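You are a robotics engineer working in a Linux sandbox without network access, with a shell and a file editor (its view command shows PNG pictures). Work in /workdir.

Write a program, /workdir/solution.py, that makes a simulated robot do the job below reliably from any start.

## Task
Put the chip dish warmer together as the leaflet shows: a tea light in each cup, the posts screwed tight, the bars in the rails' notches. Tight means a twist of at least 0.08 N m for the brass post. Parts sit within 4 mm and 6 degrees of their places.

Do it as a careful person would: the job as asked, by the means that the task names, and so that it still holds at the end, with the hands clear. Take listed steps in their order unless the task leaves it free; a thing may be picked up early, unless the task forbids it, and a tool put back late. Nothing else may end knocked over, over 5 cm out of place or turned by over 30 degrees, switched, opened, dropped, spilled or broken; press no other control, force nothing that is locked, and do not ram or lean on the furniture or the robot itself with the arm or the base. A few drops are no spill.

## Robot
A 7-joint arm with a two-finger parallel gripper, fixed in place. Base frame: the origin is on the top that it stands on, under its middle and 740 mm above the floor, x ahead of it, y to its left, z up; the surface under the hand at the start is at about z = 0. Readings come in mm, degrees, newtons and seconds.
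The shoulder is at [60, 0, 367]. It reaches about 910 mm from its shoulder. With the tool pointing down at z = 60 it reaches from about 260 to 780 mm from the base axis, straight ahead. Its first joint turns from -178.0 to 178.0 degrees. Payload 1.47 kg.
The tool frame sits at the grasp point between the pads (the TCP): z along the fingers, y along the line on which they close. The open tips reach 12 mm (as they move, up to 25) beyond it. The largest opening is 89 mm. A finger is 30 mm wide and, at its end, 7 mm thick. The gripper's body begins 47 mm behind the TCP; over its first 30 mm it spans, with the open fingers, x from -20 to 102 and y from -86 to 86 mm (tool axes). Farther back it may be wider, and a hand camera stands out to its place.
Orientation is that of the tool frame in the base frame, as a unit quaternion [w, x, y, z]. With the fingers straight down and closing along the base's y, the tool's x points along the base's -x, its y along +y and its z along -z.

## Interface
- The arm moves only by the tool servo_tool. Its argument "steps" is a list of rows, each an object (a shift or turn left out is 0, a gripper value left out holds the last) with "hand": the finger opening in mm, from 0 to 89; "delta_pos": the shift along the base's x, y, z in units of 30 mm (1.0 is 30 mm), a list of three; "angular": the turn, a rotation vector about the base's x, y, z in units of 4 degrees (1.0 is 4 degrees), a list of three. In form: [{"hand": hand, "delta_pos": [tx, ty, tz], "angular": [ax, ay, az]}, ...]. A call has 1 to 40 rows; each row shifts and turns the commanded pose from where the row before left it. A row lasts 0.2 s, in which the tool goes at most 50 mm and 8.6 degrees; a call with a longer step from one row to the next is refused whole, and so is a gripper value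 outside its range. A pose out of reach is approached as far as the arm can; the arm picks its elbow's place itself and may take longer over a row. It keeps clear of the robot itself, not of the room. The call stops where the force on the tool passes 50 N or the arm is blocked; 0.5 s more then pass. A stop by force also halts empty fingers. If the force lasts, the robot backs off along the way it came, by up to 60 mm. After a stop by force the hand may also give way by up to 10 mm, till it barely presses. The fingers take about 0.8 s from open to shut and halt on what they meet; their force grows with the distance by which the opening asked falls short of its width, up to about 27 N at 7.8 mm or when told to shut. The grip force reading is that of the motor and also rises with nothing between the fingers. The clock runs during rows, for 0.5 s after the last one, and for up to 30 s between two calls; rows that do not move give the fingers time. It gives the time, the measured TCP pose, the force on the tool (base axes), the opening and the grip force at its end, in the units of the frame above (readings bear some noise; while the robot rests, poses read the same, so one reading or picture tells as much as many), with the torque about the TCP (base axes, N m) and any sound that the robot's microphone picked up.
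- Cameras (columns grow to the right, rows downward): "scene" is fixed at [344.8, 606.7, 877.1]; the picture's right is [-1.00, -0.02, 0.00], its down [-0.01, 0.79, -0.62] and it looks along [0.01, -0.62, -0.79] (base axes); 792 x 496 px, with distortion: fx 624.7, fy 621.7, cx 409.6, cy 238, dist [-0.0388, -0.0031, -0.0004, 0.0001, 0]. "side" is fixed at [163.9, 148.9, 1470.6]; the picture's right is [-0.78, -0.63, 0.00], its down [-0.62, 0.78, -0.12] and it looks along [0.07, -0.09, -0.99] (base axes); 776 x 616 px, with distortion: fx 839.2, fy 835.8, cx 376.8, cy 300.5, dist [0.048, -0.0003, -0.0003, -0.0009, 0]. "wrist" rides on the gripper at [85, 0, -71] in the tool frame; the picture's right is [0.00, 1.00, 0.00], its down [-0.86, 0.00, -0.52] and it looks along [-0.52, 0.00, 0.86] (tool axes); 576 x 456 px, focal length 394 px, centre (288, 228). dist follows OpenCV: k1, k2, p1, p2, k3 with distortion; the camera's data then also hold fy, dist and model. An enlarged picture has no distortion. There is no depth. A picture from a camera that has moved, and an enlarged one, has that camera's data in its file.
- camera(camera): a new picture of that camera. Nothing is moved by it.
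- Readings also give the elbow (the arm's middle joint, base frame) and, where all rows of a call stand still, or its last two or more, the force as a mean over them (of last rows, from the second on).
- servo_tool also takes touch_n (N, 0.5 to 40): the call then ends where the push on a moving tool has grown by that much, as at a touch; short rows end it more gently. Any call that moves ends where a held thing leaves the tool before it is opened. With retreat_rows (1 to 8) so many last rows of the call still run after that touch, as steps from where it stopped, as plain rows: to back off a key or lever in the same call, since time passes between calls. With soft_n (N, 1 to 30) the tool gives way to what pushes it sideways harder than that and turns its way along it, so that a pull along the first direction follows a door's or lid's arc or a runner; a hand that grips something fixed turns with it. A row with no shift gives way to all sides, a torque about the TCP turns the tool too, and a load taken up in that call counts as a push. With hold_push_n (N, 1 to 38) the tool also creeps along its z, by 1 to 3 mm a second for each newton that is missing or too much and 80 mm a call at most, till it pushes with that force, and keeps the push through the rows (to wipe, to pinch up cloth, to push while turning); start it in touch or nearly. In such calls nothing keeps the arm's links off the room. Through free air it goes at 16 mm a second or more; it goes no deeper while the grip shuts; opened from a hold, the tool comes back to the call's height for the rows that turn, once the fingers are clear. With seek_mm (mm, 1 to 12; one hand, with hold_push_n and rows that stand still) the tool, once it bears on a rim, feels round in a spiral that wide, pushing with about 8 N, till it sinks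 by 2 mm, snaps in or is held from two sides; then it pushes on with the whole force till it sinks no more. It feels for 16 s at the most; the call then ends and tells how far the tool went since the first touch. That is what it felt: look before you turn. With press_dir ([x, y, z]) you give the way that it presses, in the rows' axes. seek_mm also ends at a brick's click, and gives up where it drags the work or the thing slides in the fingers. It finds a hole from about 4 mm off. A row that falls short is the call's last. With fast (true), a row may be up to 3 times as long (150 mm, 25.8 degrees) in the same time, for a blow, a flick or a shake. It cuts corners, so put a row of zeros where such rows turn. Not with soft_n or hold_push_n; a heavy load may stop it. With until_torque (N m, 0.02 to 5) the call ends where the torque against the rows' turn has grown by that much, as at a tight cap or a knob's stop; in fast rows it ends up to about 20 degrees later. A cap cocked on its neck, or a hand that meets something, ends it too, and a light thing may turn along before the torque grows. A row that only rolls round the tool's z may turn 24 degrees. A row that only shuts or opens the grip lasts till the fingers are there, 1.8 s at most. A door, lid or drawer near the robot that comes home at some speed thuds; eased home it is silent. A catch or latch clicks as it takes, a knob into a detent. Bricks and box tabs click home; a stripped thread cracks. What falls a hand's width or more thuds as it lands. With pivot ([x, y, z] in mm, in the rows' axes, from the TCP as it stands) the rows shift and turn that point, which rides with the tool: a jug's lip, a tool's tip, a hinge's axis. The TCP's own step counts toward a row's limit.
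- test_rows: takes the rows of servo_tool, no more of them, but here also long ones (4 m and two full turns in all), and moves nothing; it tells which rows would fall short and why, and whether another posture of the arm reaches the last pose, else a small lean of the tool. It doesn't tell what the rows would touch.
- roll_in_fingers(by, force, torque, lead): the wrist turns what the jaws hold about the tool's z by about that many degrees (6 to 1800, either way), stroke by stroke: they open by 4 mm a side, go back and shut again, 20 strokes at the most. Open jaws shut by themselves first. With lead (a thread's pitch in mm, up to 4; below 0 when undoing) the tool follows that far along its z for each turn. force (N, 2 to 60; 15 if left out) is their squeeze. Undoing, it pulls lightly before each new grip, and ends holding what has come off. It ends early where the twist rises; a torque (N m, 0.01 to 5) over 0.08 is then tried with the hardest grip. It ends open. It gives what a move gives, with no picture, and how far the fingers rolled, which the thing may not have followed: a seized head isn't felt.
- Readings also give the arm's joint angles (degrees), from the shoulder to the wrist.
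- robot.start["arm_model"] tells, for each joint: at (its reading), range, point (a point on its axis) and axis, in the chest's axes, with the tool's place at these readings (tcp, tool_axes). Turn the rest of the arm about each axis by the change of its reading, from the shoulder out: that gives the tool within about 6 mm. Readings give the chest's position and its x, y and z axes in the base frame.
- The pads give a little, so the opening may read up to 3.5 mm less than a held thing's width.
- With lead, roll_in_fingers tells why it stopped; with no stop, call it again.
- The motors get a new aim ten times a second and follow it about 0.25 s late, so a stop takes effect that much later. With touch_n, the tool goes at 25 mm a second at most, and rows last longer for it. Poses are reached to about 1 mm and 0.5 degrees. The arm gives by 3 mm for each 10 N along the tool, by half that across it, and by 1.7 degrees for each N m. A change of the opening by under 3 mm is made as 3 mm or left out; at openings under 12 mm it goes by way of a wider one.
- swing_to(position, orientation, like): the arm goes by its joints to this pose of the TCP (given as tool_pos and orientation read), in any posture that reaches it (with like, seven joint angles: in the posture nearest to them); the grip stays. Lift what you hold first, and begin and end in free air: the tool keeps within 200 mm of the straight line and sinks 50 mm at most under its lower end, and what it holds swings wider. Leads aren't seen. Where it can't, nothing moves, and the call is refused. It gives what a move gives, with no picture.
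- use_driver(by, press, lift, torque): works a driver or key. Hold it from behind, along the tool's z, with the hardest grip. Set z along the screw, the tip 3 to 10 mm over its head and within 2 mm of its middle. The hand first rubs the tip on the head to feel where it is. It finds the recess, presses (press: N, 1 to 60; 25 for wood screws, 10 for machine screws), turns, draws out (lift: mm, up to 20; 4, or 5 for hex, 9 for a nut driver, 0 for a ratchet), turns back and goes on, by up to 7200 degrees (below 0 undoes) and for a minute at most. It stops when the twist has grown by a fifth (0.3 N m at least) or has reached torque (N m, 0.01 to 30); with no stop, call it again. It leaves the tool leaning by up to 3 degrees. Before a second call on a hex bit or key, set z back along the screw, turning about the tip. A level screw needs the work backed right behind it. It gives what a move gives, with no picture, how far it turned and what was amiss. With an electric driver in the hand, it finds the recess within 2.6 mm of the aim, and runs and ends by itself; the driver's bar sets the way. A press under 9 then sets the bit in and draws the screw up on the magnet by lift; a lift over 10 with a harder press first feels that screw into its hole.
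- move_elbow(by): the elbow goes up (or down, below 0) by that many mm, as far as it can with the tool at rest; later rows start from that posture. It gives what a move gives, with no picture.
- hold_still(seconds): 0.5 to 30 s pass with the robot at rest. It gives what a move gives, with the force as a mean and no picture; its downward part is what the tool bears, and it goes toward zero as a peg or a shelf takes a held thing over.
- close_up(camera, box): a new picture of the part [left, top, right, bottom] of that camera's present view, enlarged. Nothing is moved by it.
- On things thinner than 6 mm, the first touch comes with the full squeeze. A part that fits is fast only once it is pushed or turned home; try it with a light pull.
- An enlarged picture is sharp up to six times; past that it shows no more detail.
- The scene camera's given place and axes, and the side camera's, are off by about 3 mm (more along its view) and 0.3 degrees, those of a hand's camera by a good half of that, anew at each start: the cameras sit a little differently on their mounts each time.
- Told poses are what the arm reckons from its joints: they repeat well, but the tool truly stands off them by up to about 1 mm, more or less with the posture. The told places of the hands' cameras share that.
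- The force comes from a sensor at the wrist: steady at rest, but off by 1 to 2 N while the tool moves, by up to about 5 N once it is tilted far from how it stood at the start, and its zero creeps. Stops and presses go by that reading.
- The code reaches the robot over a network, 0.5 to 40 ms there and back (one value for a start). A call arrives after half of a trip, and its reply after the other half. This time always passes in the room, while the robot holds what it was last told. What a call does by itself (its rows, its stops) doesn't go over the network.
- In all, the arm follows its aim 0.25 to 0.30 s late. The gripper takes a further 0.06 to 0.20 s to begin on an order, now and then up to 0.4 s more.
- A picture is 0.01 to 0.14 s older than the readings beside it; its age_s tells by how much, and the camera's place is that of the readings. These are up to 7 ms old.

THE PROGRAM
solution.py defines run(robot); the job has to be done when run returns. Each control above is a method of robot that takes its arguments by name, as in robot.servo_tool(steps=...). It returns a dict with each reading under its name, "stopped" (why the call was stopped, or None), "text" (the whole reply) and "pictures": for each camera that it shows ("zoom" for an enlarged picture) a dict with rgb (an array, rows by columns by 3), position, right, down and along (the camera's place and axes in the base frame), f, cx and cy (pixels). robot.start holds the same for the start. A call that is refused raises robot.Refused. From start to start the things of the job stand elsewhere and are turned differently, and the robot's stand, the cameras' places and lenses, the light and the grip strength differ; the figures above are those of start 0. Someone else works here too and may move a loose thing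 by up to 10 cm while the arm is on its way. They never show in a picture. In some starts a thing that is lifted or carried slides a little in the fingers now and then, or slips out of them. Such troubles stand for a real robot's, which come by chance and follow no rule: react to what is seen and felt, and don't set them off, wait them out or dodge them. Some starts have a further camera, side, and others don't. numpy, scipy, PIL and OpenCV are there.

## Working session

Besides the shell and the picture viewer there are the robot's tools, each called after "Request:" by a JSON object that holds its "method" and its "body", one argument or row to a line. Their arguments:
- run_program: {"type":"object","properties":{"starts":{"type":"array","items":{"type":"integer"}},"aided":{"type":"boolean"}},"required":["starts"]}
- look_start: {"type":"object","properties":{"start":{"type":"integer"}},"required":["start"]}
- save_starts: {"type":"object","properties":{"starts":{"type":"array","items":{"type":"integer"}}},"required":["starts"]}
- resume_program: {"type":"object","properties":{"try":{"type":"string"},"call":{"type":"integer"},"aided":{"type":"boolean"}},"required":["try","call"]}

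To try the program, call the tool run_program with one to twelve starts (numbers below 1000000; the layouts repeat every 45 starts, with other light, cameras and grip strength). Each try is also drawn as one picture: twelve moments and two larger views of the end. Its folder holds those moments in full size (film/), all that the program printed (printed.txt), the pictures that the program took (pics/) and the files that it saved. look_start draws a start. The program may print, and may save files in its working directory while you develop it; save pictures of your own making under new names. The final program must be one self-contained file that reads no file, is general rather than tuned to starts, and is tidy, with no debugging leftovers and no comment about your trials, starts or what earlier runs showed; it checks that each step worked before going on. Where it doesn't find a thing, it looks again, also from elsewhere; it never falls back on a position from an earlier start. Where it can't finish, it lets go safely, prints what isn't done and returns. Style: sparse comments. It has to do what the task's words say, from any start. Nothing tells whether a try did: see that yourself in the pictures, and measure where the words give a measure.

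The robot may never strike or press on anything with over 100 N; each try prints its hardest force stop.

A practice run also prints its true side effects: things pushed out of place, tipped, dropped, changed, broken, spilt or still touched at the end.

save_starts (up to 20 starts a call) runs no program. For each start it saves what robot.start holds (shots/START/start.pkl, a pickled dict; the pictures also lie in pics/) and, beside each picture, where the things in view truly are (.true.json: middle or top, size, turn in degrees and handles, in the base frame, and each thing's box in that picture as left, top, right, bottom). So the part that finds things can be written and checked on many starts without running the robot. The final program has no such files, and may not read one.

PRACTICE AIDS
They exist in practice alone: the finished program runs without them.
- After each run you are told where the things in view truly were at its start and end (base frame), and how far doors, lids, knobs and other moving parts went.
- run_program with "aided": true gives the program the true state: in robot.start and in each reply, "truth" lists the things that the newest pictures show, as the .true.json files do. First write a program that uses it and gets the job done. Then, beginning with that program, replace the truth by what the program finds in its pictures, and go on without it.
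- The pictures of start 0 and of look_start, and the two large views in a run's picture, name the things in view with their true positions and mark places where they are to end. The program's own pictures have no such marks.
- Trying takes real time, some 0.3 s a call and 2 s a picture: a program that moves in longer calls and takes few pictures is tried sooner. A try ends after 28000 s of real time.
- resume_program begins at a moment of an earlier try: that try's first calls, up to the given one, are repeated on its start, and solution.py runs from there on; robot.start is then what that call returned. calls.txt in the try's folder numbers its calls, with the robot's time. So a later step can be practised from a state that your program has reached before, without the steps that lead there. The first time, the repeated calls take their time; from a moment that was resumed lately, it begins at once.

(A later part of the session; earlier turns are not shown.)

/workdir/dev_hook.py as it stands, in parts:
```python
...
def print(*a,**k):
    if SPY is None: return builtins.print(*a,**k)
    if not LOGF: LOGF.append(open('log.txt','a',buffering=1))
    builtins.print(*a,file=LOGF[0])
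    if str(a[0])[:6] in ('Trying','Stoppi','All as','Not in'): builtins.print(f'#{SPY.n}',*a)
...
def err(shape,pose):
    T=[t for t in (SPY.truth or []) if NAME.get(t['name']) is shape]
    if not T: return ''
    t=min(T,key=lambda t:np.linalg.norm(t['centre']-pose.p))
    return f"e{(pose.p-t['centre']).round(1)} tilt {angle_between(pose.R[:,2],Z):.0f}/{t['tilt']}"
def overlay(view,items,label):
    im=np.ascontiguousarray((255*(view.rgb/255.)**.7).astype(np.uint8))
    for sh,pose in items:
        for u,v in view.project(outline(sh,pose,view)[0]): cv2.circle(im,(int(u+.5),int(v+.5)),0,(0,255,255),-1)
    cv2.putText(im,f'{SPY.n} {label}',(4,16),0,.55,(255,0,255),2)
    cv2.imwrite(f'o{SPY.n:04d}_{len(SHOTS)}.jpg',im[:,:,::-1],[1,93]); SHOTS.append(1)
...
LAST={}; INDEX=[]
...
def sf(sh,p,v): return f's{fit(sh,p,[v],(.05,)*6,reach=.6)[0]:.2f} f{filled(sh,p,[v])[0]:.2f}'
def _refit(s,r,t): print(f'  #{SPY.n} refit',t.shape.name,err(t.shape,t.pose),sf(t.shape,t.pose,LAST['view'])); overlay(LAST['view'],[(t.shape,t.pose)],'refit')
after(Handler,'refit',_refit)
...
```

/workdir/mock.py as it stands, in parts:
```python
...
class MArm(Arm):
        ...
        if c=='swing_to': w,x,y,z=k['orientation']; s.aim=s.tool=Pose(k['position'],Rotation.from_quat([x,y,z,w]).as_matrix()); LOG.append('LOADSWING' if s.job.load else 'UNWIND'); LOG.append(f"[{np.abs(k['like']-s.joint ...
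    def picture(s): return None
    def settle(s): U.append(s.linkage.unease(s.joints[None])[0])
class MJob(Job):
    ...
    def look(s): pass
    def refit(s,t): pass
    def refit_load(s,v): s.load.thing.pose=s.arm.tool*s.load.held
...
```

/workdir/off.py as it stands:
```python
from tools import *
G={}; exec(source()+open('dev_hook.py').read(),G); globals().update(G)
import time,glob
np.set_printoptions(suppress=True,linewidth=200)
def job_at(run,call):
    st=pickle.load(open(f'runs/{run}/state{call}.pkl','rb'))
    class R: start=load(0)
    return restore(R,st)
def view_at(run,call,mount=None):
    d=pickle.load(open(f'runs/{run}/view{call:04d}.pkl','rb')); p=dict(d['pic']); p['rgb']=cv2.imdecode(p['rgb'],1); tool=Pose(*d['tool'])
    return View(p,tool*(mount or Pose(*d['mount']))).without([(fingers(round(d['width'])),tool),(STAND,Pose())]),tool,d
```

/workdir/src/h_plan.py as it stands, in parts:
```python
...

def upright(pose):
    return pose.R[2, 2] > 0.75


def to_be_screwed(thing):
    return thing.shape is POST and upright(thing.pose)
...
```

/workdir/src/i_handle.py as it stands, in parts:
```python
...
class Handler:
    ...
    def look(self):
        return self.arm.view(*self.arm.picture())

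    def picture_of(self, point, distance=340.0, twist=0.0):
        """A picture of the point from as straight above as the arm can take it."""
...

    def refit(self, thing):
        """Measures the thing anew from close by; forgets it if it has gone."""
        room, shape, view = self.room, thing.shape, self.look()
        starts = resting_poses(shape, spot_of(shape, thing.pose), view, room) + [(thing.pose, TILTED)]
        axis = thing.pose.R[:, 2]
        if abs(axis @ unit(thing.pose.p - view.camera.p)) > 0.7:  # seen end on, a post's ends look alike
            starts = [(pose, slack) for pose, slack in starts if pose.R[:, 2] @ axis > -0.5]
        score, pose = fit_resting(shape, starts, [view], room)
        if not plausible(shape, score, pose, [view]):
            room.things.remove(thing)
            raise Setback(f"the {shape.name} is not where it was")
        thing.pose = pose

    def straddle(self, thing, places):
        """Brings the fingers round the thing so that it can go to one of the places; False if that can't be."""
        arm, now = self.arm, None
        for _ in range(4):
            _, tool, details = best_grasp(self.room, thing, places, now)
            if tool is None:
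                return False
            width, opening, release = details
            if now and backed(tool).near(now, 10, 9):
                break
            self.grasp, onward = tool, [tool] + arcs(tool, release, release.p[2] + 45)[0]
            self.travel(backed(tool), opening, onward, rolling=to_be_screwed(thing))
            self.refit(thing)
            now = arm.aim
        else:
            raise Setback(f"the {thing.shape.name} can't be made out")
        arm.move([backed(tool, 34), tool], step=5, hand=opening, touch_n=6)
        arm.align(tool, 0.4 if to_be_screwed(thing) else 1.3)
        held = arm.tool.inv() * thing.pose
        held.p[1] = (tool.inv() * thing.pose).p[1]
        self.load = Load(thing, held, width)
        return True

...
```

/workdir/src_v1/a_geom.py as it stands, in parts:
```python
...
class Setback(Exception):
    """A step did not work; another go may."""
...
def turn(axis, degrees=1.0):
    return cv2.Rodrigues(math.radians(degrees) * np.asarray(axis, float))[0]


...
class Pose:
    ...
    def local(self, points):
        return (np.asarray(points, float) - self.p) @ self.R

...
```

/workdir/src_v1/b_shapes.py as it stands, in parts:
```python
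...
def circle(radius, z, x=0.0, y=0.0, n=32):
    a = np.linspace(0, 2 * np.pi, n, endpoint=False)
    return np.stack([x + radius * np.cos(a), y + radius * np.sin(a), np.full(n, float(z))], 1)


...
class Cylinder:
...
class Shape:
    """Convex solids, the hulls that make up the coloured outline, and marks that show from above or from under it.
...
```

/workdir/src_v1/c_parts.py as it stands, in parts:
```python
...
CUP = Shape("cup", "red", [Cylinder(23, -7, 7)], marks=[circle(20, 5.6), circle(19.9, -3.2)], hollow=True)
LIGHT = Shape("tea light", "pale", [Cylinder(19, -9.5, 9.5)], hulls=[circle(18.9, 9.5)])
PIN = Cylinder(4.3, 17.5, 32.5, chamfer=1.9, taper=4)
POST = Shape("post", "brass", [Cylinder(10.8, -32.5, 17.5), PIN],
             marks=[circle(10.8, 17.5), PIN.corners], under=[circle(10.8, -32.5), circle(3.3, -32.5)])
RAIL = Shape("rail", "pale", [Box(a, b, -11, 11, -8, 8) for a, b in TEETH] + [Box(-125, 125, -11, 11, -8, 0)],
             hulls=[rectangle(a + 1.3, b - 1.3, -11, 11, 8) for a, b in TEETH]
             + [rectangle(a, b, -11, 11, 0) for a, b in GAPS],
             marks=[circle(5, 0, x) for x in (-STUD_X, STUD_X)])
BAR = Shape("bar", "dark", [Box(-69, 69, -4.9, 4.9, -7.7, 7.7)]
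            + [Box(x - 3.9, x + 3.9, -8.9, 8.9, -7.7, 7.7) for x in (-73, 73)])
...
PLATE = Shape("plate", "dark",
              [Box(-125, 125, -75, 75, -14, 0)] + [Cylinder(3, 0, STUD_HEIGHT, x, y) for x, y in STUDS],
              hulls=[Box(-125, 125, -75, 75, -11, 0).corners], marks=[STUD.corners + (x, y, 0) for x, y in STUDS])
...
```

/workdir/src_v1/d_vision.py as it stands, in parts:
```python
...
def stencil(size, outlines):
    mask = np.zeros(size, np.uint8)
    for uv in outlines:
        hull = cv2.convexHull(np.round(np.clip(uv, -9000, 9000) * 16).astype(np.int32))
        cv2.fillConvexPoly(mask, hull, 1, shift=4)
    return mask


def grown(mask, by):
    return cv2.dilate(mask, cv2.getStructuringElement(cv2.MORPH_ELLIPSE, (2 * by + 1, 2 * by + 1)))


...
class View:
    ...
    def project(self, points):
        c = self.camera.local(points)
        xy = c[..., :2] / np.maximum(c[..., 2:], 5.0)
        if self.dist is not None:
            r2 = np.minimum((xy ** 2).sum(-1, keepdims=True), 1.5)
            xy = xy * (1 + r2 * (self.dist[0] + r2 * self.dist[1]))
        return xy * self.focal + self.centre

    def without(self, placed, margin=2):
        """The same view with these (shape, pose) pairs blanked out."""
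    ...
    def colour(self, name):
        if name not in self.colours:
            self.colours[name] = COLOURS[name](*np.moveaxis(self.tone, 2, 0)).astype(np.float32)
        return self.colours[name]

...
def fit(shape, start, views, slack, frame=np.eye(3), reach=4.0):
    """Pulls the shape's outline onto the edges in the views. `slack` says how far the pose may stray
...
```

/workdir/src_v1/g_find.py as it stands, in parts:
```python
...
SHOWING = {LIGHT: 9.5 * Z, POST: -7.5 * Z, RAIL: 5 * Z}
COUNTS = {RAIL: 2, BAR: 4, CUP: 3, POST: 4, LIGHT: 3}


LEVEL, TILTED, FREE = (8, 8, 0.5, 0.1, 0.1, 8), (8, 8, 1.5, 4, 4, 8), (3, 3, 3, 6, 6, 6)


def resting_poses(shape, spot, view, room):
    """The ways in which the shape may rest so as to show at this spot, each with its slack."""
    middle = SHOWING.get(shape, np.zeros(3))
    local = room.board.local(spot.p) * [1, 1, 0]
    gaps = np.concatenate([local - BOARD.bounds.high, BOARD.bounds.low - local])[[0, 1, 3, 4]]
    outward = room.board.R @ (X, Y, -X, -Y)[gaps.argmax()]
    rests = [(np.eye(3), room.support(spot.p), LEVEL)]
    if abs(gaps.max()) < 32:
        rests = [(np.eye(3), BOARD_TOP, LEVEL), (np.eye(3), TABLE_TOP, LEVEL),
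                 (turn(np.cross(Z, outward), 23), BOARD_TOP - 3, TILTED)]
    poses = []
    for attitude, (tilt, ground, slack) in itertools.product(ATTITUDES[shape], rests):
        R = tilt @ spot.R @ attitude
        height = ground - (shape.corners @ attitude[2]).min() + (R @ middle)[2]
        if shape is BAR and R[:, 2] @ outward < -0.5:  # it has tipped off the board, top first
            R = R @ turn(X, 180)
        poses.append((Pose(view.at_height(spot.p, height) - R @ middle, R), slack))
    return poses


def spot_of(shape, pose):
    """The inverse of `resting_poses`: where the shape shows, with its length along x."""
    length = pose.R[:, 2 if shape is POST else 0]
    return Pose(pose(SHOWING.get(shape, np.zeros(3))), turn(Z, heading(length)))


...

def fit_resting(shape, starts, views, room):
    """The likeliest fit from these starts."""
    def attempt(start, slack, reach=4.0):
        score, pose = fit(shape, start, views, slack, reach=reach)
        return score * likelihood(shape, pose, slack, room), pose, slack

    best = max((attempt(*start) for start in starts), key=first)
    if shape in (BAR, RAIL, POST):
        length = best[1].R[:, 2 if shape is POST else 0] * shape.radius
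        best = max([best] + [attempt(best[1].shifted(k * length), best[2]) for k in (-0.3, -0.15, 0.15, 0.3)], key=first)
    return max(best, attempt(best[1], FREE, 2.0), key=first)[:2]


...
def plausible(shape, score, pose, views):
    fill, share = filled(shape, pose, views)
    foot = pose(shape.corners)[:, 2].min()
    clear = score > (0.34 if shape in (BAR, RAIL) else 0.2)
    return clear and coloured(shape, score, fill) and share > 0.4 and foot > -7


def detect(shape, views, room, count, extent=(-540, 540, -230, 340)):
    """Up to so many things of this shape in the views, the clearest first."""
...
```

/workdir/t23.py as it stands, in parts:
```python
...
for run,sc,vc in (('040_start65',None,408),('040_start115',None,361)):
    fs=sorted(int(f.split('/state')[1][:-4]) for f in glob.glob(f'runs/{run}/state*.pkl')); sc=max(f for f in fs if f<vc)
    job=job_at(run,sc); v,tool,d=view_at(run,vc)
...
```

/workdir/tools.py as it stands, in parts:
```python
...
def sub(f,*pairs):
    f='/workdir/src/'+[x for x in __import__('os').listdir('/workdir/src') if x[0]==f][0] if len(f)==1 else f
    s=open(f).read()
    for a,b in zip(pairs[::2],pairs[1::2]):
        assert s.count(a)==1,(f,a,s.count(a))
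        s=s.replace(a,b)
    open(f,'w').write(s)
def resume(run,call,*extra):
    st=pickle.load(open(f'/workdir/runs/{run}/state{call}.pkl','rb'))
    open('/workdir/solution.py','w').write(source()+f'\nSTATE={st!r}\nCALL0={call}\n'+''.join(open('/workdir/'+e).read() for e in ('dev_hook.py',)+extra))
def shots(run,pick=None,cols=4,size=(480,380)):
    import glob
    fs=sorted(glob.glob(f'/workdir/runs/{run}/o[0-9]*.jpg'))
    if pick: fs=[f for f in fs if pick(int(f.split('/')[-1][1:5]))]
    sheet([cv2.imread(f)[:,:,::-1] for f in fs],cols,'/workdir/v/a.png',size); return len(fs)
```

```bash
cd /workdir && sed -n '88,175p' runs/040_start72/printed.txt | cut -c1-200; python3 - <<'E'
from tools import *
print(shots('040_start72',lambda n: 199<=n<=226,4,(440,348)))
from off import *
v,t,d=view_at('040_start72',200)
print([x for x in d['truth'] if 'post' in x['name']])
E
```

```text
  #198 seated post True 0.47 [-1.8  2.   0.7] [-0.3  0.2 -0.3] e[ 2.4  0.7 -0.6] tilt 0/0
-- #198 t=407 insert
  #200 refit post e[ 9.4 -9.6  2.1] tilt 76/105 s0.41 f0.86
  #202 picked post at [315. 157.  17.] lean -21 twist -77 w 21.5 Fz -2.0
  #204 load post shift [-0.3 -0.1 -0.1] [-0. -0. -0.] e[ 1.6 -0.3 12.4] tilt 0/179 w 21.5 s0.30 f0.95
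Trying again: stopped in row 4: the force on the tool changed by as much as was asked; the commanded pose now lies on the row's line, as far along as the tool got.
  #208 load post shift [ 1.2  0.  -1.8] [-0.4 -0.4 -0.6] e[ 0.2  0.4 14.5] tilt 1/179 w 21.5 s0.34 f0.94
  #216 plate [-1.3  1.2 -0.1] 0.42 s0.45 f0.98
  stock [('rai', 169, -358, 18), ('rai', 122, -334, 17), ('bar', -20, -309, 18), ('bar', 59, -230, 18), ('bar', 99, -191, 18), ('bar', -79, -332, 15), ('pos', 357, 84, 21), ('pos', 405, 186, 53)]
-- #216 t=432 recover
  #218 refit post e[-8.5 -6.3 -0.5] tilt 0/180 s0.26 f0.95
  #220 refit post e[-7.2 -5.1 -0.2] tilt 4/180 s0.31 f0.94
  #222 picked post at [399. 182.  43.] lean 4 twist 2 w 21.8 Fz -2.0
  #224 load post shift [0.1 0.1 0.4] [-0.7 -3.6 -0. ] e[-6.6  5.3  0.9] tilt 4/176 w 21.8 s0.33 f0.95
  #224 plate [ 0.3 -0.1 -0. ] -0.25 s0.32 f0.99
  #226 above -2.3 F [ 0.4 -0.1 -1.4] J [  46.  -61. -105.  151.  -90.   55.   52.]
  #229 screwed False -172:-0.01 240:0.01 -68:-0.01 [  45.  -61. -104.  151.  -90.   56.   52.]
Trying again: the post won't tighten.
  #235 plate [-0.3  0.1 -0. ] 0.18 s0.45 f0.99
  stock [('rai', 169, -358, 18), ('rai', 122, -334, 17), ('bar', -20, -309, 18), ('bar', 59, -230, 18), ('bar', 99, -191, 18), ('bar', -79, -332, 15), ('pos', 357, 84, 21), ('pos', 380, -229, 11)]
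-- #235 t=468 recover
  #237 refit post e[ 0.5 -0.5 -0.2] tilt 90/90 s0.51 f0.98
  #239 picked post at [355.  98.  21.] lean -0 twist 80 w 21.5 Fz -1.6
  #241 load post shift [-0.2  0.1 -0.2] [-0.  -0.1  0. ] e[-0.6  0.3 -0.1] tilt 90/90 w 21.5 s0.47 f0.90
  #243 above 0.0 F [ 0.5  0.5 -1.6] J [ 114.  -64. -113.  138.  -88.   56.   51.]
-- #244 t=488 set down
  #246 refit post e[-0.2  0.1 -0.1] tilt 90/90 s0.48 f0.93
  #248 picked post at [435.  74.  21.] lean -35 twist 5 w 21.1 Fz -1.6
  #250 load post shift [-0.   0.   0.1] [0. 0. 0.] e[-0.1  0.6  0.7] tilt 0/0 w 21.1 s0.39 f0.98
  #252 above 0.6 F [0.  0.  0.6] J [ 145.  -58. -125.  148. -123.   96.  161.]
-- #253 t=506 set down
  #255 refit post e[ 0.2 -0.2 -0.5] tilt 0/0 s0.51 f0.93
  #260 picked post at [448.  17.  42.] lean 0 twist -2 w 21.8 Fz -1.3
  #262 load post shift [ 0.5 -0.2  0.1] [-0.1  0.1  0. ] e[-0.4  0.3 -0.5] tilt 0/1 w 21.8 s0.50 f0.90
  #262 plate [ 0.1 -0.1 -0. ] -0.09 s0.32 f0.99
  #267 above 8.0 F [ 0.5  0.  -1.8] J [  49.  -54. -104.  149.  -80.   53.   50.]
  #268 servo_tool stopped: stopped in row 3: it sank and bears again, or is held from two sides; the commanded pose is now the measured o [0.2, 1.1, -0.3]
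  #283 screwed True -169:0.00 240:0.01 -239:0.00 240:0.00 -240:-0.01 240:0.01 -240:0.01 240:0.03 -240:0.00 240:-0.06!J0 6:0.09 6:0.14 6:0.12 6:0.30 25:0.00 [  48.  -57. -105.  148.  -83.   55.   49.]
  #285 seated post True 0.48 [-1.   1.5  0.9] [-0.2  0.3 -0.1] e[ 2.  -0.1 -0.7] tilt 0/0
-- #285 t=592 insert
  #285 NO WAY post at [ 380. -229.   11.] lean -0 twist 5 w 36.6 Fz 0.1
  #285 NO WAY post at [ 380. -229.   11.] lean -0 twist 5 w 36.6 Fz 0.1
  #285 NO WAY post at [ 380. -229.   11.] lean -0 twist 5 w 36.6 Fz 0.1
  #285 NO WAY post at [ 380. -229.   11.] lean -0 twist 5 w 36.6 Fz 0.1
  #285 NO WAY post at [ 380. -229.   11.] lean -0 twist 5 w 36.6 Fz 0.1
  #285 NO WAY post at [ 380. -229.   11.] lean -0 twist 5 w 36.6 Fz 0.1
  #285 NO WAY post at [ 380. -229.   11.] lean -0 twist 5 w 36.6 Fz 0.1
Trying again: the post can't be brought to its place.
  #290 plate [-1.  1. -0.] -0.5 s0.44 f0.99
  stock [('rai', 169, -358, 18), ('rai', 122, -334, 17), ('bar', -20, -309, 18), ('bar', 59, -230, 18), ('bar', 99, -191, 18), ('bar', -79, -332, 15), ('pos', 380, -229, 11)]
-- #290 t=604 recover
  #290 NO WAY post at [ 380. -229.   11.] lean 10 twist 0 w 88.8 Fz -0.4
  #290 NO WAY post at [ 380. -229.   11.] lean 10 twist 0 w 88.8 Fz -0.4
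  #290 NO WAY post at [ 380. -229.   11.] lean 10 twist 0 w 88.8 Fz -0.4
  #290 NO WAY post at [ 380. -229.   11.] lean 10 twist 0 w 88.8 Fz -0.4
  #290 NO WAY post at [ 380. -229.   11.] lean 10 twist 0 w 88.8 Fz -0.4
  #290 NO WAY post at [ 380. -229.   11.] lean 10 twist 0 w 88.8 Fz -0.4
  #290 NO WAY post at [ 380. -229.   11.] lean 10 twist 0 w 88.8 Fz -0.4
Trying again: the post can't be brought to its place.
  #294 plate [0.4 0.  0. ] 0.17 s0.46 f0.99
  stock [('rai', 169, -358, 18), ('rai', 122, -334, 17), ('bar', -20, -309, 18), ('bar', 59, -230, 18), ('bar', 99, -191, 18), ('bar', -79, -332, 15), ('pos', 379, -229, 11)]
-- #294 t=614 recover
  #294 NO WAY post at [ 379. -229.   11.] lean 10 twist 1 w 88.8 Fz -0.1
  #294 NO WAY post at [ 379. -229.   11.] lean 10 twist 1 w 88.8 Fz -0.1
  #294 NO WAY post at [ 379. -229.   11.] lean 10 twist 1 w 88.8 Fz -0.1
  #294 NO WAY post at [ 379. -229.   11.] lean 10 twist 1 w 88.8 Fz -0.1
  #294 NO WAY post at [ 379. -229.   11.] lean 10 twist 1 w 88.8 Fz -0.1
  #294 NO WAY post at [ 379. -229.   11.] lean 10 twist 1 w 88.8 Fz -0.1
  #294 NO WAY post at [ 379. -229.   11.] lean 10 twist 1 w 88.8 Fz -0.1
Trying again: the post can't be brought to its place.
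  #298 plate [-0.5  0.   0. ] -0.11 s0.45 f0.99
  stock [('rai', 169, -358, 18), ('rai', 122, -334, 17), ('bar', -20, -309, 18), ('bar', 59, -230, 18), ('bar', 99, -191, 18), ('bar', -79, -332, 15), ('pos', 380, -230, 11)]
-- #298 t=623 recover
  #298 NO WAY post at [ 380. -230.   11.] lean 10 twist 1 w 88.8 Fz 0.2
  #298 NO WAY post at [ 380. -230.   11.] lean 10 twist 1 w 88.8 Fz 0.2
  #298 NO WAY post at [ 380. -230.   11.] lean 10 twist 1 w 88.8 Fz 0.2
  #298 NO WAY post at [ 380. -230.   11.] lean 10 twist 1 w 88.8 Fz 0.2
  #298 NO WAY post at [ 380. -230.   11.] lean 10 twist 1 w 88.8 Fz 0.2
  #298 NO WAY post at [ 380. -230.   11.] lean 10 twist 1 w 88.8 Fz 0.2
  #298 NO WAY post at [ 380. -230.   11.] lean 10 twist 1 w 88.8 Fz 0.2
Trying again: the post can't be brought to its place.
  #302 plate [ 0.1 -0.5 -0. ] -0.0 s0.46 f0.99
  stock [('rai', 169, -358, 18), ('rai', 122, -334, 17), ('bar', -20, -309, 18), ('bar', 59, -230, 18), ('bar', 99, -191, 18), ('bar', -79, -332, 15), ('pos', 380, -230, 11)]
-- #302 t=633 recover
  #302 NO WAY post at [ 380. -230.   11.] lean 10 twist 1 w 88.8 Fz -0.3
  #302 NO WAY post at [ 380. -230.   11.] lean 10 twist 1 w 88.8 Fz -0.3
  #302 NO WAY post at [ 380. -230.   11.] lean 10 twist 1 w 88.8 Fz -0.3
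  #302 NO WAY post at [ 380. -230.   11.] lean 10 twist 1 w 88.8 Fz -0.3
8
[{'name': 'brass post', 'centre': [394.0, -38.0, 57.0], 'size': [22.0, 22.0, 65.0], 'yaw': 19.0, 'tilt': 0, 'foot_top_z': [24.0, 89.0]}, {'name': 'brass post', 'centre': [293.0, 10.0, 57.0], 'size': [22.0, 22.0, 65.0], 'yaw': 38.0, 'tilt': 0, 'foot_top_z': [24.0, 89.0]}, {'name': 'brass post', 'centre': [306.0, 167.0, 15.0], 'size': [22.0, 22.0, 65.0], 'yaw': 77.0, 'tilt': 105, 'foot_top_z': [-7.0, 37.0]}, {'name': 'brass post', 'centre': [355.0, 99.0, 21.0], 'size': [22.0, 22.0, 65.0], 'yaw': -173.0, 'tilt': 90, 'foot_top_z': [10.0, 33.0]}]
```

View /workdir/v/a.png

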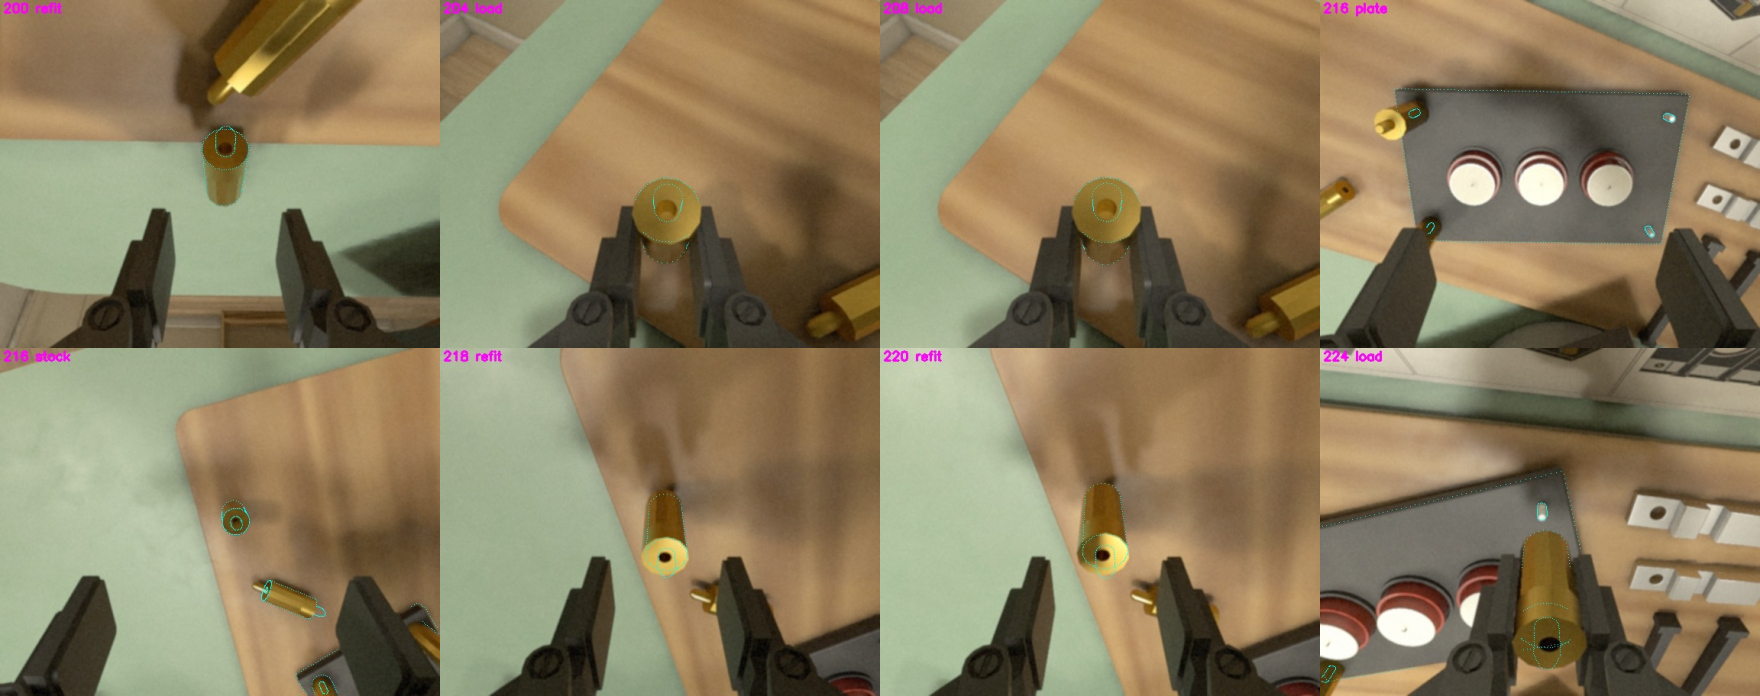

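```bash
cd /workdir && cat > t21.py <<'E'
from off import *
import sys
FLIP=Pose((0,0,-15),turn(X,180))
def evid(pose,views):
    total=0
    for view in views:
        body,pin=(stencil(view.open.shape,[view.project(pose(s.corners))]) for s in POST.solids)
        area=pin*(1-grown(body,1))*view.open
        total+=(area*(2*view.colour('brass')-1)).sum()*(view.camera.local(pose.p)[2]/view.focal[0])**2
    return total
PINS=Shape('pin','brass',[PIN])
def edge(pose,views):
    return fit(PINS,pose,[v.without([(Shape('',None,POST.solids[:1]),pose)],1) for v in views],(.7,.7,.7,.1,.1,.1),reach=1)[0]
runs=sorted(r[5:] for r in glob.glob('runs/0[34]*') if glob.glob(r+'/view0011.pkl') or glob.glob(r+'/view0010.pkl'))
for run in runs[int(sys.argv[1])::2]:
    sts=sorted(int(f.split('state')[1][:-4]) for f in glob.glob(f'runs/{run}/state*.pkl'))
    if not sts: continue
    job=job_at(run,sts[0]); room=job.room
    cs=sorted(int(f[-8:-4]) for f in glob.glob(f'runs/{run}/view*.pkl'))[:5]
    vs=[view_at(run,c,job.arm.mount) for c in cs]
    T=[t for v in vs for t in v[2]['truth'] if t['name']=='brass post' and t['tilt']>40]
    if not T: continue
    for name,views in [(str(c),[v[0].without([(PLATE,room.plate.pose)])]) for c,v in zip(cs,vs)]+[('all',[v[0].without([(PLATE,room.plate.pose)]) for v in vs])]:
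        out=[]
        for th in detect(POST,views,room,4):
            e=min(np.linalg.norm(th.pose.p-t['centre']) for t in T); e2=min(np.linalg.norm((th.pose*FLIP).p-t['centre']) for t in T)
            if min(e,e2)>20 : continue
            g,b=(th.pose,th.pose*FLIP) if e<e2 else (th.pose*FLIP,th.pose)
            out.append(f"{'ok' if e<e2 else 'FLIP'} {min(e,e2):.0f} c{evid(g,views):.0f}/{evid(b,views):.0f} e{edge(g,views):.2f}/{edge(b,views):.2f}"+(' !!' if evid(g,views)<evid(b,views)+15 else ''))
        if out: print(run[4:],name,' | '.join(out),flush=True)
E
sleep 200; cat m1.txt | cut -c1-150
```

```text
0 ok 16 16s rows 285s picks 25 unwinds 9+0 limits 0 U [0.8 1.  1.3] ['E56', 'E53', 'E52', 'E68'] 
1 ok 16 18s rows 282s picks 25 unwinds 10+0 limits 0 U [0.4 0.7 1.1] ['E66', 'E53', 'E55', 'E70'] 
2 ok 16 13s rows 263s picks 23 unwinds 7+0 limits 0 U [1.6 3.9 4.6] ['E56', 'E53', 'E32', 'E68'] 
3 ok 16 14s rows 262s picks 23 unwinds 6+0 limits 0 U [0.7 1.1 1.1] ['E40', 'E54', 'E51', 'E68'] 
4 ok 16 15s rows 282s picks 25 unwinds 12+0 limits 1 U [0.9 1.4 2.8] ['E58', 'E53', 'E51', 'E68'] 
5 ok 16 15s rows 251s picks 22 unwinds 10+0 limits 0 U [0.4 0.5 0.8] ['E60', 'E54', 'E34', 'E68'] 
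6 ok 16 17s rows 271s picks 24 unwinds 6+0 limits 0 U [1.6 2.9 3.1] ['E44', 'E55', 'E51', 'E67'] 
7 ok 16 18s rows 274s picks 24 unwinds 7+0 limits 0 U [0.8 1.  2.3] ['E40', 'E38', 'E51', 'E68'] 
8 ok 16 19s rows 286s picks 23 unwinds 11+0 limits 0 U [1.6 1.7 1.7] ['E63', 'E44', 'E56', 'E53'] 
9 ok 16 16s rows 275s picks 24 unwinds 8+0 limits 0 U [0.5 1.4 2.1] ['E53', 'E45', 'E56', 'E68'] 
10 ok 16 20s rows 289s picks 25 unwinds 10+0 limits 0 U [0.7 0.7 0.8] ['E55', 'E54', 'E51', 'E68'] 
11 ok 16 15s rows 264s picks 25 unwinds 7+0 limits 2 U [0.9 1.5 8.6] ['E46', 'E44', 'E51', 'E68'] 
12 ok 16 17s rows 289s picks 24 unwinds 12+0 limits 0 U [0.7 1.4 3.6] ['E56', 'E53', 'E51', 'E68'] 
13 ok 16 16s rows 276s picks 24 unwinds 9+0 limits 0 U [0.9 1.  2.2] ['E54', 'E53', 'E51', 'E68'] 
14 ok 16 14s rows 258s picks 29 unwinds 6+0 limits 6 U [3.7 3.9 6.4] ['E70', 'E42', 'E52', 'E59'] 
```

```bash
cd /workdir && (timeout 500 python3 t21.py 0 > p0.txt & timeout 500 python3 t21.py 1 > p1.txt; wait); cat p0.txt p1.txt | wc -l; cat p0.txt p1.txt | grep -o "ok \|FLIP" | sort | uniq -c; cat p0.txt p1.txt | grep "FLIP\|!!" | cut -c1-170; cat m1.txt | cut -c1-150 | tail -8
```

```text
45
     10 FLIP
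    127 ok 
start53 3 ok 1 c28/-121 e0.56/0.03 | ok 1 c53/-106 e0.62/0.04 | ok 4 c42/-86 e0.63/0.08 | ok 1 c10/113 e0.68/0.12 !!
start53 all ok 4 c42/-86 e0.63/0.08 | ok 1 c51/-170 e0.62/0.04 | ok 1 c10/113 e0.68/0.12 !! | ok 1 c29/-254 e0.57/0.02
start78 3 ok 0 c-33/-123 e0.45/0.02 | ok 0 c39/-112 e0.53/0.04 | ok 0 c-65/-113 e0.28/0.03 | ok 2 c17/29 e0.54/0.11 !!
start78 5 ok 2 c11/0 e0.50/0.00 !! | ok 1 c-16/-78 e0.60/0.04 | FLIP 3 c-15/-18 e0.07/0.00 !!
start78 7 ok 2 c-45/0 e0.20/0.00 !!
start78 all ok 1 c-46/-205 e0.38/0.03 | ok 0 c-65/-125 e0.28/0.02 | ok 1 c65/-108 e0.32/0.04 | ok 1 c-31/16 e0.35/0.11 !!
start65 3 ok 1 c88/-133 e0.47/0.03 | ok 2 c57/-72 e0.40/0.01 | ok 2 c28/-51 e0.67/0.06 | FLIP 15 c0/0 e0.00/0.00 !!
start65 5 FLIP 1 c-1/-142 e0.62/0.02 | FLIP 6 c28/18 e0.08/0.61 !!
start72 3 ok 5 c29/-119 e0.44/0.03 | ok 1 c57/-61 e0.59/0.02 | ok 1 c17/-122 e0.66/0.03 | FLIP 1 c62/-77 e0.46/0.02
start72 7 ok 1 c10/-67 e0.73/0.05 | ok 2 c-1/-14 e0.00/0.11 !!
start72 all ok 1 c19/-211 e0.66/0.03 | ok 0 c49/-271 e0.41/0.02 | ok 1 c28/-177 e0.48/0.02 | FLIP 1 c15/-163 e0.57/0.05
start94 all ok 1 c39/-120 e0.67/0.06 | ok 1 c78/-195 e0.58/0.02 | ok 1 c17/-253 e0.73/0.02 | ok 6 c93/300 e0.38/0.19 !!
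start91 5 ok 1 c48/-123 e0.79/0.02 | ok 1 c28/102 e0.61/0.13 !! | ok 1 c48/-114 e0.66/0.01 | ok 0 c23/-105 e0.73/0.07
start91 all ok 1 c111/-310 e0.69/0.02 | ok 1 c60/-116 e0.58/0.01 | ok 0 c27/195 e0.60/0.07 !! | ok 0 c29/-265 e0.73/0.08
start55 5 ok 1 c46/-46 e0.56/0.01 | FLIP 1 c-6/0 e0.29/0.00 !!
start55 7 FLIP 7 c0/-3 e0.00/0.59 !!
start70 5 ok 2 c34/-102 e0.68/0.01 | FLIP 2 c24/-4 e0.54/0.00 | ok 3 c0/-67 e0.00/0.03
start115 5 ok 1 c23/-90 e0.00/0.02 | ok 6 c2/-105 e0.00/0.01 | FLIP 10 c6/0 e0.00/0.00 !!
start66 5 ok 1 c19/-66 e0.69/0.01 | ok 8 c-5/0 e0.00/0.00 !!
start73 5 ok 3 c0/-91 e0.00/0.01 | ok 2 c11/0 e0.77/0.00 !!
12 ok 16 17s rows 289s picks 24 unwinds 12+0 limits 0 U [0.7 1.4 3.6] ['E56', 'E53', 'E51', 'E68'] 
13 ok 16 16s rows 276s picks 24 unwinds 9+0 limits 0 U [0.9 1.  2.2] ['E54', 'E53', 'E51', 'E68'] 
14 ok 16 14s rows 258s picks 29 unwinds 6+0 limits 6 U [3.7 3.9 6.4] ['E70', 'E42', 'E52', 'E59'] 
15 ok 16 19s rows 300s picks 26 unwinds 8+0 limits 0 U [1.5 1.9 2.1] ['E60', 'E54', 'E51', 'E68'] 
16 ok 16 30s rows 259s picks 22 unwinds 10+0 limits 0 U [0.5 0.6 0.9] ['E63', 'E51', 'E65', 'E64'] 
17 ok 16 23s rows 260s picks 23 unwinds 7+0 limits 0 U [1.1 1.3 1.6] ['E60', 'E52', 'E55', 'E68'] 
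18 ok 16 22s rows 287s picks 25 unwinds 9+0 limits 0 U [1.5 2.2 7.9] ['E56', 'E53', 'E51', 'E57'] 
19 ok 16 15s rows 276s picks 24 unwinds 8+0 limits 0 U [0.8 0.8 1.7] ['E45', 'E53', 'E56', 'E68'] 
```

```bash
cd /workdir && (python3 mock.py 14 4 & python3 mock.py 11 18; wait); cat m1.txt | tail -3
```

```text
14 ok 16 19s rows 258s picks 29 unwinds 6+0 limits 6 U [3.7 3.9 6.4] ['E70', 'E42', 'E52', 'E59'] UNWIND[105] drag(81,t-57,c15) drag(23,t-31,c15) SLIDEUNWIND[25] cup(l0,t-0)>l0,t-1,o15 cup(l0,t8)>l0,t49,o15 cup(l0,t6)>l0,t40,o15 tea(l0,t-6)>l0,t-5,o15 tea(l0,t-17)>l0,t-9,o15 tea(l0,t-5)>l0,t-13,o15 pos(l50,t25)>l-40,t24,o15 pos(l0,t-5)E70>l0,t-4,o15UNWIND[243] pos(l-35,t-9)>l55,t-46,o15 pos(l0,t2)E42>l0,t3,o15UNWIND[220] LIMIT[ 82.  26. -15. 152. -59.  51. 172.] LIMIT[ 82.  29. -16. 151. -62.  49. 174.] LIMIT[ 80.  28. -19. 153. -68.  47. 175.] pos(l55,t-71) LIMIT[ 80.  24. -20. 154. -67.  49. 173.]>l-35,t-5,o15 LIMIT[  10.  -10.  -87.   94. -250.   38.  215.] LIMIT[-604.  127.  592.   49. -382. -115.  333.]UNWIND[703] pos(l0,t-5)E52>l0,t4,o15 pos(l-35,t-30)>l55,t-50,o15UNWIND[87] pos(l0,t-3)E59>l0,t-2,o15 rai(l0,t-35)>l0,t-90,o15 rai(l-30,t-60)>l-30,t-88,o15 bar(l0,t53)>l0,t6,o15 bar(l0,t59)>l0,t-5,o15 bar(l-10,t45)>l-10,t16,o15 bar(l-20,t33)>l-20,t-15,o15
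11 ok 16 20s rows 264s picks 25 unwinds 7+0 limits 2 U [0.9 1.5 8.6] ['E46', 'E44', 'E51', 'E68'] UNWIND[105] drag(81,t-57,c15) drag(23,t-31,c13) SLIDEUNWIND[25] cup(l0,t-5)>l0,t-2,o15 cup(l0,t-8)>l0,t-52,o15 cup(l0,t9)>l0,t39,o15 tea(l0,t-1)>l0,t0,o15 tea(l0,t16)>l0,t10,o15 tea(l0,t41)>l0,t31,o15UNWIND[259] pos(l50,t-36)>l-40,t-13,o15 pos(l0,t2)E46>l0,t-4,o15 LIMIT[ -49.   74.   57.  150. -173.   48.   97.] LIMIT[ -47.   75.   56.  148. -173.   48.   97.] pos(l50,t2)>l-40,t-13,o15 pos(l0,t2)E44>l0,t3,o15UNWIND[49] pos(l-35,t84)>l55,t49,o15UNWIND[88] pos(l0,t2)E51>l0,t4,o15UNWIND[257] pos(l55,t-70)>l-35,t-13,o15UNWIND[104] pos(l0,t2)E68>l0,t-2,o15 rai(l0,t-56)>l0,t-90,o15 rai(l-30,t-60)>l-30,t-88,o15 bar(l0,t53)>l0,t6,o15 bar(l0,t59)>l0,t-5,o15 bar(l-10,t45)>l-10,t16,o15 bar(l-20,t33)>l-20,t-15,o15
4 ok 16 14s rows 282s picks 25 unwinds 12+0 limits 1 U [0.9 1.4 2.8] ['E58', 'E53', 'E51', 'E68'] UNWIND[105] drag(81,t-57,c15) drag(23,t-31,c15) SLIDEUNWIND[25] cup(l0,t-5)>l0,t-1,o15 cup(l0,t10)>l0,t48,o15 cup(l0,t8)>l0,t37,o15 tea(l0,t2)>l0,t4,o15 tea(l0,t-10)>l0,t-7,o15 tea(l0,t10)>l0,t-10,o15UNWIND[118] LIMIT[ 29.  43.  23. 126. -70.  73. 172.] pos(l55,t-89)>l-35,t-8,o15UNWIND[63] pos(l0,t7)E58>l0,t-4,o15UNWIND[114] pos(l-35,t64)>l55,t49,o15UNWIND[92] pos(l0,t2)E53>l0,t3,o15UNWIND[238] pos(l55,t-72)>l-35,t-13,o15UNWIND[96] pos(l0,t2)E51>l0,t4,o15 pos(l0,t-69)>l-0,t-44,o15UNWIND[129] pos(l-35,t47)>l55,t49,o15UNWIND[156] pos(l0,t2)E68>l0,t-2,o15 rai(l0,t-47)>l0,t-90,o15UNWIND[90] rai(l-30,t-55)>l-30,t-88,o15UNWIND[54] bar(l0,t53)>l0,t6,o15 bar(l0,t59)>l0,t-5,o15 bar(l-10,t45)>l-10,t16,o15 bar(l-20,t33)>l-20,t-15,o15
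18 ok 16 14s rows 287s picks 25 unwinds 9+0 limits 0 U [1.5 2.2 7.9] ['E56', 'E53', 'E51', 'E57'] UNWIND[105] rai(l0,t-81)>l0,t-64,o15 drag(81,t-57,c15) drag(23,t-31,c15) SLIDE cup(l0,t4)>l0,t-1,o15 cup(l0,t-7)>l0,t-49,o15 cup(l0,t12)>l0,t42,o15 tea(l0,t2)>l0,t0,o15 tea(l0,t-8)>l0,t-7,o15 tea(l0,t4)>l0,t-4,o15UNWIND[132] pos(l55,t-0)>l-35,t21,o15UNWIND[94] pos(l0,t7)E56>l0,t-4,o15UNWIND[66] pos(l50,t86)>l-40,t16,o15UNWIND[106] pos(l0,t2)E53>l0,t3,o15UNWIND[183] pos(l50,t73)>l-40,t16,o15UNWIND[83] pos(l0,t2)E51>l0,t4,o15 pos(l-0,t-21)>l-0,t-31,o15 pos(l55,t-32)>l-35,t-2,o15UNWIND[130] pos(l0,t-2)E57>l0,t-2,o15 rai(l0,t-56)>l0,t-90,o15 rai(l-30,t-64)>l-30,t-88,o15UNWIND[54] bar(l0,t53)>l0,t6,o15 bar(l0,t66)>l0,t-5,o15 bar(l-10,t45)>l-10,t16,o15 bar(l-20,t33)>l-20,t-15,o15
20 ok 16 18s rows 298s picks 25 unwinds 7+1 limits 0 U [4.1 4.2 5. ] ['E63', 'E56', 'E46', 'E58'] 
21 ok 16 13s rows 248s picks 22 unwinds 9+0 limits 0 U [0.3 0.4 0.4] ['E56', 'E54', 'E56', 'E68'] 
22 ok 16 23s rows 274s picks 24 unwinds 10+0 limits 0 U [1.7 3.5 5.4] ['E54', 'E48', 'E51', 'E68'] 
```

```bash
cd /workdir && python3 - <<'E'
from tools import *
sub('c','''PIN = Cylinder(4.3, 17.5, 32.5, chamfer=1.9, taper=4)
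POST = Shape("post", "brass", [Cylinder(10.8, -32.5, 17.5), PIN],
             marks=[circle(10.8, 17.5), PIN.corners], under=[circle(10.8, -32.5), circle(3.3, -32.5)])
''','''BARREL = Shape("barrel", "brass", [Cylinder(10.8, -32.5, 17.5)])
PIN = Shape("pin", "brass", [Cylinder(4.3, 17.5, 32.5, chamfer=1.9, taper=4)])
POST = Shape("post", "brass", BARREL.solids + PIN.solids,
             marks=[circle(10.8, 17.5), PIN.corners], under=[circle(10.8, -32.5), circle(3.3, -32.5)])
END_FOR_END = Pose((0, 0, -15), turn(X, 180))
''')
sub('g','''def fit_resting(shape, starts, views, room):''','''def pin_score(post, views):
    """How clearly the pin stands out from the barrel."""
    views = [view.without([(BARREL, post)], 1) for view in views]
    return fit(PIN, post, views, (0.7, 0.7, 0.7, 0.1, 0.1, 0.1), reach=1.0)[0]


def fit_resting(shape, starts, views, room):''',
'''    return max(best, attempt(best[1], FREE, 2.0), key=first)[:2]
''','''    score, pose, slack = max(best, attempt(best[1], FREE, 2.0), key=first)
    if shape is POST and not upright(pose):
        other = attempt(pose * END_FOR_END, slack, 2.0)[1]
        pose = other if pin_score(other, views) > pin_score(pose, views) + 0.1 else pose
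    return score, pose
''',
'''def resting_poses(shape, spot, view, room):''','''def upright(pose):
    return pose.R[2, 2] > 0.75


def resting_poses(shape, spot, view, room):''',
'''COUNTS = {RAIL: 2, BAR: 4, CUP: 3, POST: 4, LIGHT: 3}


LEVEL''','''COUNTS = {RAIL: 2, BAR: 4, CUP: 3, POST: 4, LIGHT: 3}
LEVEL''')
sub('h','''def upright(pose):
    return pose.R[2, 2] > 0.75


''','')
s=open('src/i_handle.py').read()
a=s.index('    def refit(self, thing):'); b=s.index('    def straddle(')
s=s[:a]+'''    def refit(self, thing, views):
        """Measures the thing anew; forgets it if it has gone, or has moved between the views."""
        room, shape = self.room, thing.shape
        starts = resting_poses(shape, spot_of(shape, thing.pose), views[0], room) + [(thing.pose, TILTED)]
        pose = fit_resting(shape, starts, views, room)[1]
        if not all(plausible(shape, fit(shape, pose, [view], SNUG, reach=1.0)[0], pose, [view]) for view in views):
            room.things.remove(thing)
            raise Setback(f"the {shape.name} is not where it was")
        thing.pose = pose

'''+s[b:]
open('src/i_handle.py','w').write(s)
sub('i','''        arm, now = self.arm, None
''','''        arm, now, from_above = self.arm, None, []
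        if thing.shape is POST and not upright(thing.pose):  # seen end on, its ends look alike
            from_above = [arm.view(*self.picture_of(thing.pose.p, 190))]
            self.refit(thing, from_above)
''','self.refit(thing)\n','self.refit(thing, [self.look()] + from_above)\n')
sub('g','''LEVEL, TILTED, FREE = (8, 8, 0.5, 0.1, 0.1, 8), (8, 8, 1.5, 4, 4, 8), (3, 3, 3, 6, 6, 6)''',
'''# How far a fit may stray along and about the axes.
LEVEL, TILTED, FREE = (8, 8, 0.5, 0.1, 0.1, 8), (8, 8, 1.5, 4, 4, 8), (3, 3, 3, 6, 6, 6)
SNUG = (0.7, 0.7, 0.7, 0.1, 0.1, 0.1)''',"views, (0.7, 0.7, 0.7, 0.1, 0.1, 0.1), reach=1.0)","views, SNUG, reach=1.0)")
sub('mock.py',"def refit(s,t): pass","def refit(s,t,v): pass","    def picture(s): return None\n","    def picture(s): return ()\n    def view(s): return None\n")
sub('dev_hook.py',"""def _refit(s,r,t): print(f'  #{SPY.n} refit',t.shape.name,err(t.shape,t.pose),sf(t.shape,t.pose,LAST['view'])); overlay(LAST['view'],[(t.shape,t.pose)],'refit')""",
"""def _refit(s,r,t,vs): print(f'  #{SPY.n} refit',t.shape.name,err(t.shape,t.pose),*[sf(t.shape,t.pose,v) for v in vs],f'pin {pin_score(t.pose,vs):.2f}' if t.shape is POST and not upright(t.pose) else ''); overlay(vs[0],[(t.shape,t.pose)],'refit')""")
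sub('t21.py',"PINS=Shape('pin','brass',[PIN])","PINS=PIN")
E
(timeout 500 python3 t21.py 0 > p0.txt & timeout 500 python3 t21.py 1 > p1.txt; wait); cat p0.txt p1.txt | grep -o "ok \|FLIP" | sort | uniq -c; cat p0.txt p1.txt | grep "FLIP\|all" | cut -c1-170; grep -n "#5[0-9][0-9]" runs/040_start65/printed.txt | tail -50 | cut -c1-160
```

```text
      7 FLIP
    130 ok 
start53 all ok 4 c42/-86 e0.63/0.08 | ok 1 c51/-170 e0.62/0.04 | ok 1 c10/113 e0.68/0.12 !! | ok 1 c29/-254 e0.57/0.02
start113 all ok 1 c32/-118 e0.63/0.02 | ok 0 c-17/-115 e0.37/0.01 | ok 1 c93/-206 e0.43/0.02 | ok 1 c86/-264 e0.32/0.02
start64 all ok 1 c108/-276 e0.52/0.02 | ok 1 c72/-176 e0.53/0.01 | ok 0 c99/-126 e0.31/0.01 | ok 1 c73/-109 e0.49/0.00
start78 5 ok 2 c11/0 e0.50/0.00 !! | ok 1 c-16/-78 e0.60/0.04 | FLIP 3 c-15/-18 e0.07/0.00 !!
start78 all ok 1 c-46/-205 e0.38/0.03 | ok 0 c-65/-125 e0.28/0.02 | ok 1 c65/-108 e0.32/0.04 | ok 1 c-31/16 e0.35/0.11 !!
start65 3 ok 1 c88/-133 e0.47/0.03 | ok 2 c57/-72 e0.40/0.01 | ok 2 c28/-51 e0.67/0.06 | FLIP 15 c0/0 e0.00/0.00 !!
start65 5 FLIP 6 c28/18 e0.08/0.61 !!
start65 all ok 1 c82/-275 e0.51/0.02 | ok 2 c57/-211 e0.39/0.01 | ok 2 c25/-103 e0.69/0.04 | ok 2 c112/-90 e0.55/0.01
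start72 7 ok 1 c10/-67 e0.73/0.05 | FLIP 2 c-3/-14 e0.00/0.12 !!
start72 all ok 1 c19/-211 e0.66/0.03 | ok 0 c49/-271 e0.41/0.02 | ok 1 c28/-177 e0.48/0.02 | ok 1 c11/-169 e0.66/0.03
start94 5 ok 1 c0/-93 e0.00/0.02 | FLIP 4 c0/139 e0.00/0.16 !!
start94 all ok 1 c39/-120 e0.67/0.06 | ok 1 c78/-195 e0.58/0.02 | ok 1 c17/-253 e0.73/0.02 | ok 6 c93/300 e0.38/0.19 !!
start91 all ok 1 c111/-310 e0.69/0.02 | ok 1 c60/-116 e0.58/0.01 | ok 0 c27/195 e0.60/0.07 !! | ok 0 c29/-265 e0.73/0.08
start55 7 FLIP 7 c0/-3 e0.00/0.59 !!
start55 all ok 0 c25/-261 e0.52/0.01 | ok 0 c21/-103 e0.56/0.02 | ok 0 c98/-167 e0.58/0.01 | ok 1 c43/-78 e0.43/0.01
start70 all ok 2 c111/-291 e0.44/0.02 | ok 0 c0/-168 e0.00/0.03 | ok 1 c106/-98 e0.59/0.01 | ok 1 c186/-210 e0.53/0.02
start115 5 ok 1 c23/-90 e0.00/0.02 | ok 6 c2/-105 e0.00/0.01 | FLIP 10 c6/0 e0.00/0.00 !!
start115 all ok 1 c33/-177 e0.65/0.02 | ok 0 c96/-284 e0.55/0.02 | ok 1 c86/-94 e0.56/0.01 | ok 1 c225/-199 e0.45/0.01
start66 all ok 1 c95/-182 e0.58/0.02 | ok 1 c10/-85 e0.72/0.03 | ok 1 c78/7 e0.60/0.11
start73 all ok 2 c64/-132 e0.52/0.02 | ok 2 c147/-103 e0.58/0.06 | ok 2 c73/-72 e0.73/0.01 | ok 2 c69/-296 e0.64/0.01
```

```bash
cd /workdir && tail -62 runs/040_start65/printed.txt | cut -c1-170 | uniq | head -50; ls runs/040_start65/o0[34]* | tail -22
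```

```text
Trying again: the bar is not where it was.
  #420 plate [-0.  -0.  -0.1] -0.08 s0.49 f0.96
  stock [('bar', 233, 314, 89)]
-- #420 t=763 recover
Trying again: the bar is not where it was.
  #426 plate [ 0.3 -0.7 -0.1] -0.05 s0.48 f0.96
  stock []
-- #426 t=770 recover
  stock []
  #432 REACH [ 175.  -37. -106.  118.  -57.   41.   38.] [251.0, 35.1, 592.9] out of reach, approached as far as the arm can: row 1
  #435 UNWIND [ 63. -25.  -0. 141.   0.  64.  -0.]
  stock []
  stock [('bar', 444, 87, 9)]
  #441 NO WAY bar at [444.  87.   9.] lean 10 twist -0 w 88.8 Fz -0.9
Trying again: the bar can't be brought to its place.
  #445 plate [-0.1  0.9  0. ] -0.02 s0.41 f0.94
  stock [('bar', 444, 87, 9)]
-- #445 t=801 recover
  #445 NO WAY bar at [444.  87.   9.] lean 15 twist -0 w 88.8 Fz -0.4
Trying again: the bar can't be brought to its place.
  #449 plate [ 0.1 -0.6  0. ] -0.05 s0.41 f0.95
  stock [('bar', 444, 87, 9)]
-- #449 t=807 recover
  #449 NO WAY bar at [444.  87.   9.] lean 15 twist -1 w 88.8 Fz -1.0
Trying again: the bar can't be brought to its place.
  #453 plate [-0.2  0.7  0. ] 0.02 s0.41 f0.94
  stock [('bar', 444, 87, 9)]
-- #453 t=814 recover
  #453 NO WAY bar at [444.  87.   9.] lean 15 twist -0 w 88.8 Fz -0.6
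Trying again: the bar can't be brought to its place.
  #457 plate [ 0.1 -0.4 -0.1] 0.05 s0.46 f0.96
  stock [('bar', 444, 87, 9)]
-- #457 t=821 recover
Stopping: too many setbacks.
Not installed: 3 x bar
{'camera': [92.0, 0.0, 107.0], 'servo_tool': [340.0, 786.0, 1203.0], 'move_elbow': [23.0, 28.0, 34.0], 'swing_to': [3.0, 10.0, 10.0]} cpu 81
runs/040_start65/o0408_70.jpg
runs/040_start65/o0408_71.jpg
runs/040_start65/o0408_72.jpg
runs/040_start65/o0414_73.jpg
runs/040_start65/o0414_74.jpg
runs/040_start65/o0420_75.jpg
runs/040_start65/o0420_76.jpg
runs/040_start65/o0426_77.jpg
runs/040_start65/o0426_78.jpg
runs/040_start65/o0428_79.jpg
runs/040_start65/o0430_80.jpg
runs/040_start65/o0437_81.jpg
runs/040_start65/o0439_82.jpg
runs/040_start65/o0441_83.jpg
runs/040_start65/o0445_84.jpg
runs/040_start65/o0445_85.jpg
runs/040_start65/o0449_86.jpg
runs/040_start65/o0449_87.jpg
runs/040_start65/o0453_88.jpg
runs/040_start65/o0453_89.jpg
runs/040_start65/o0457_90.jpg
runs/040_start65/o0457_91.jpg
```

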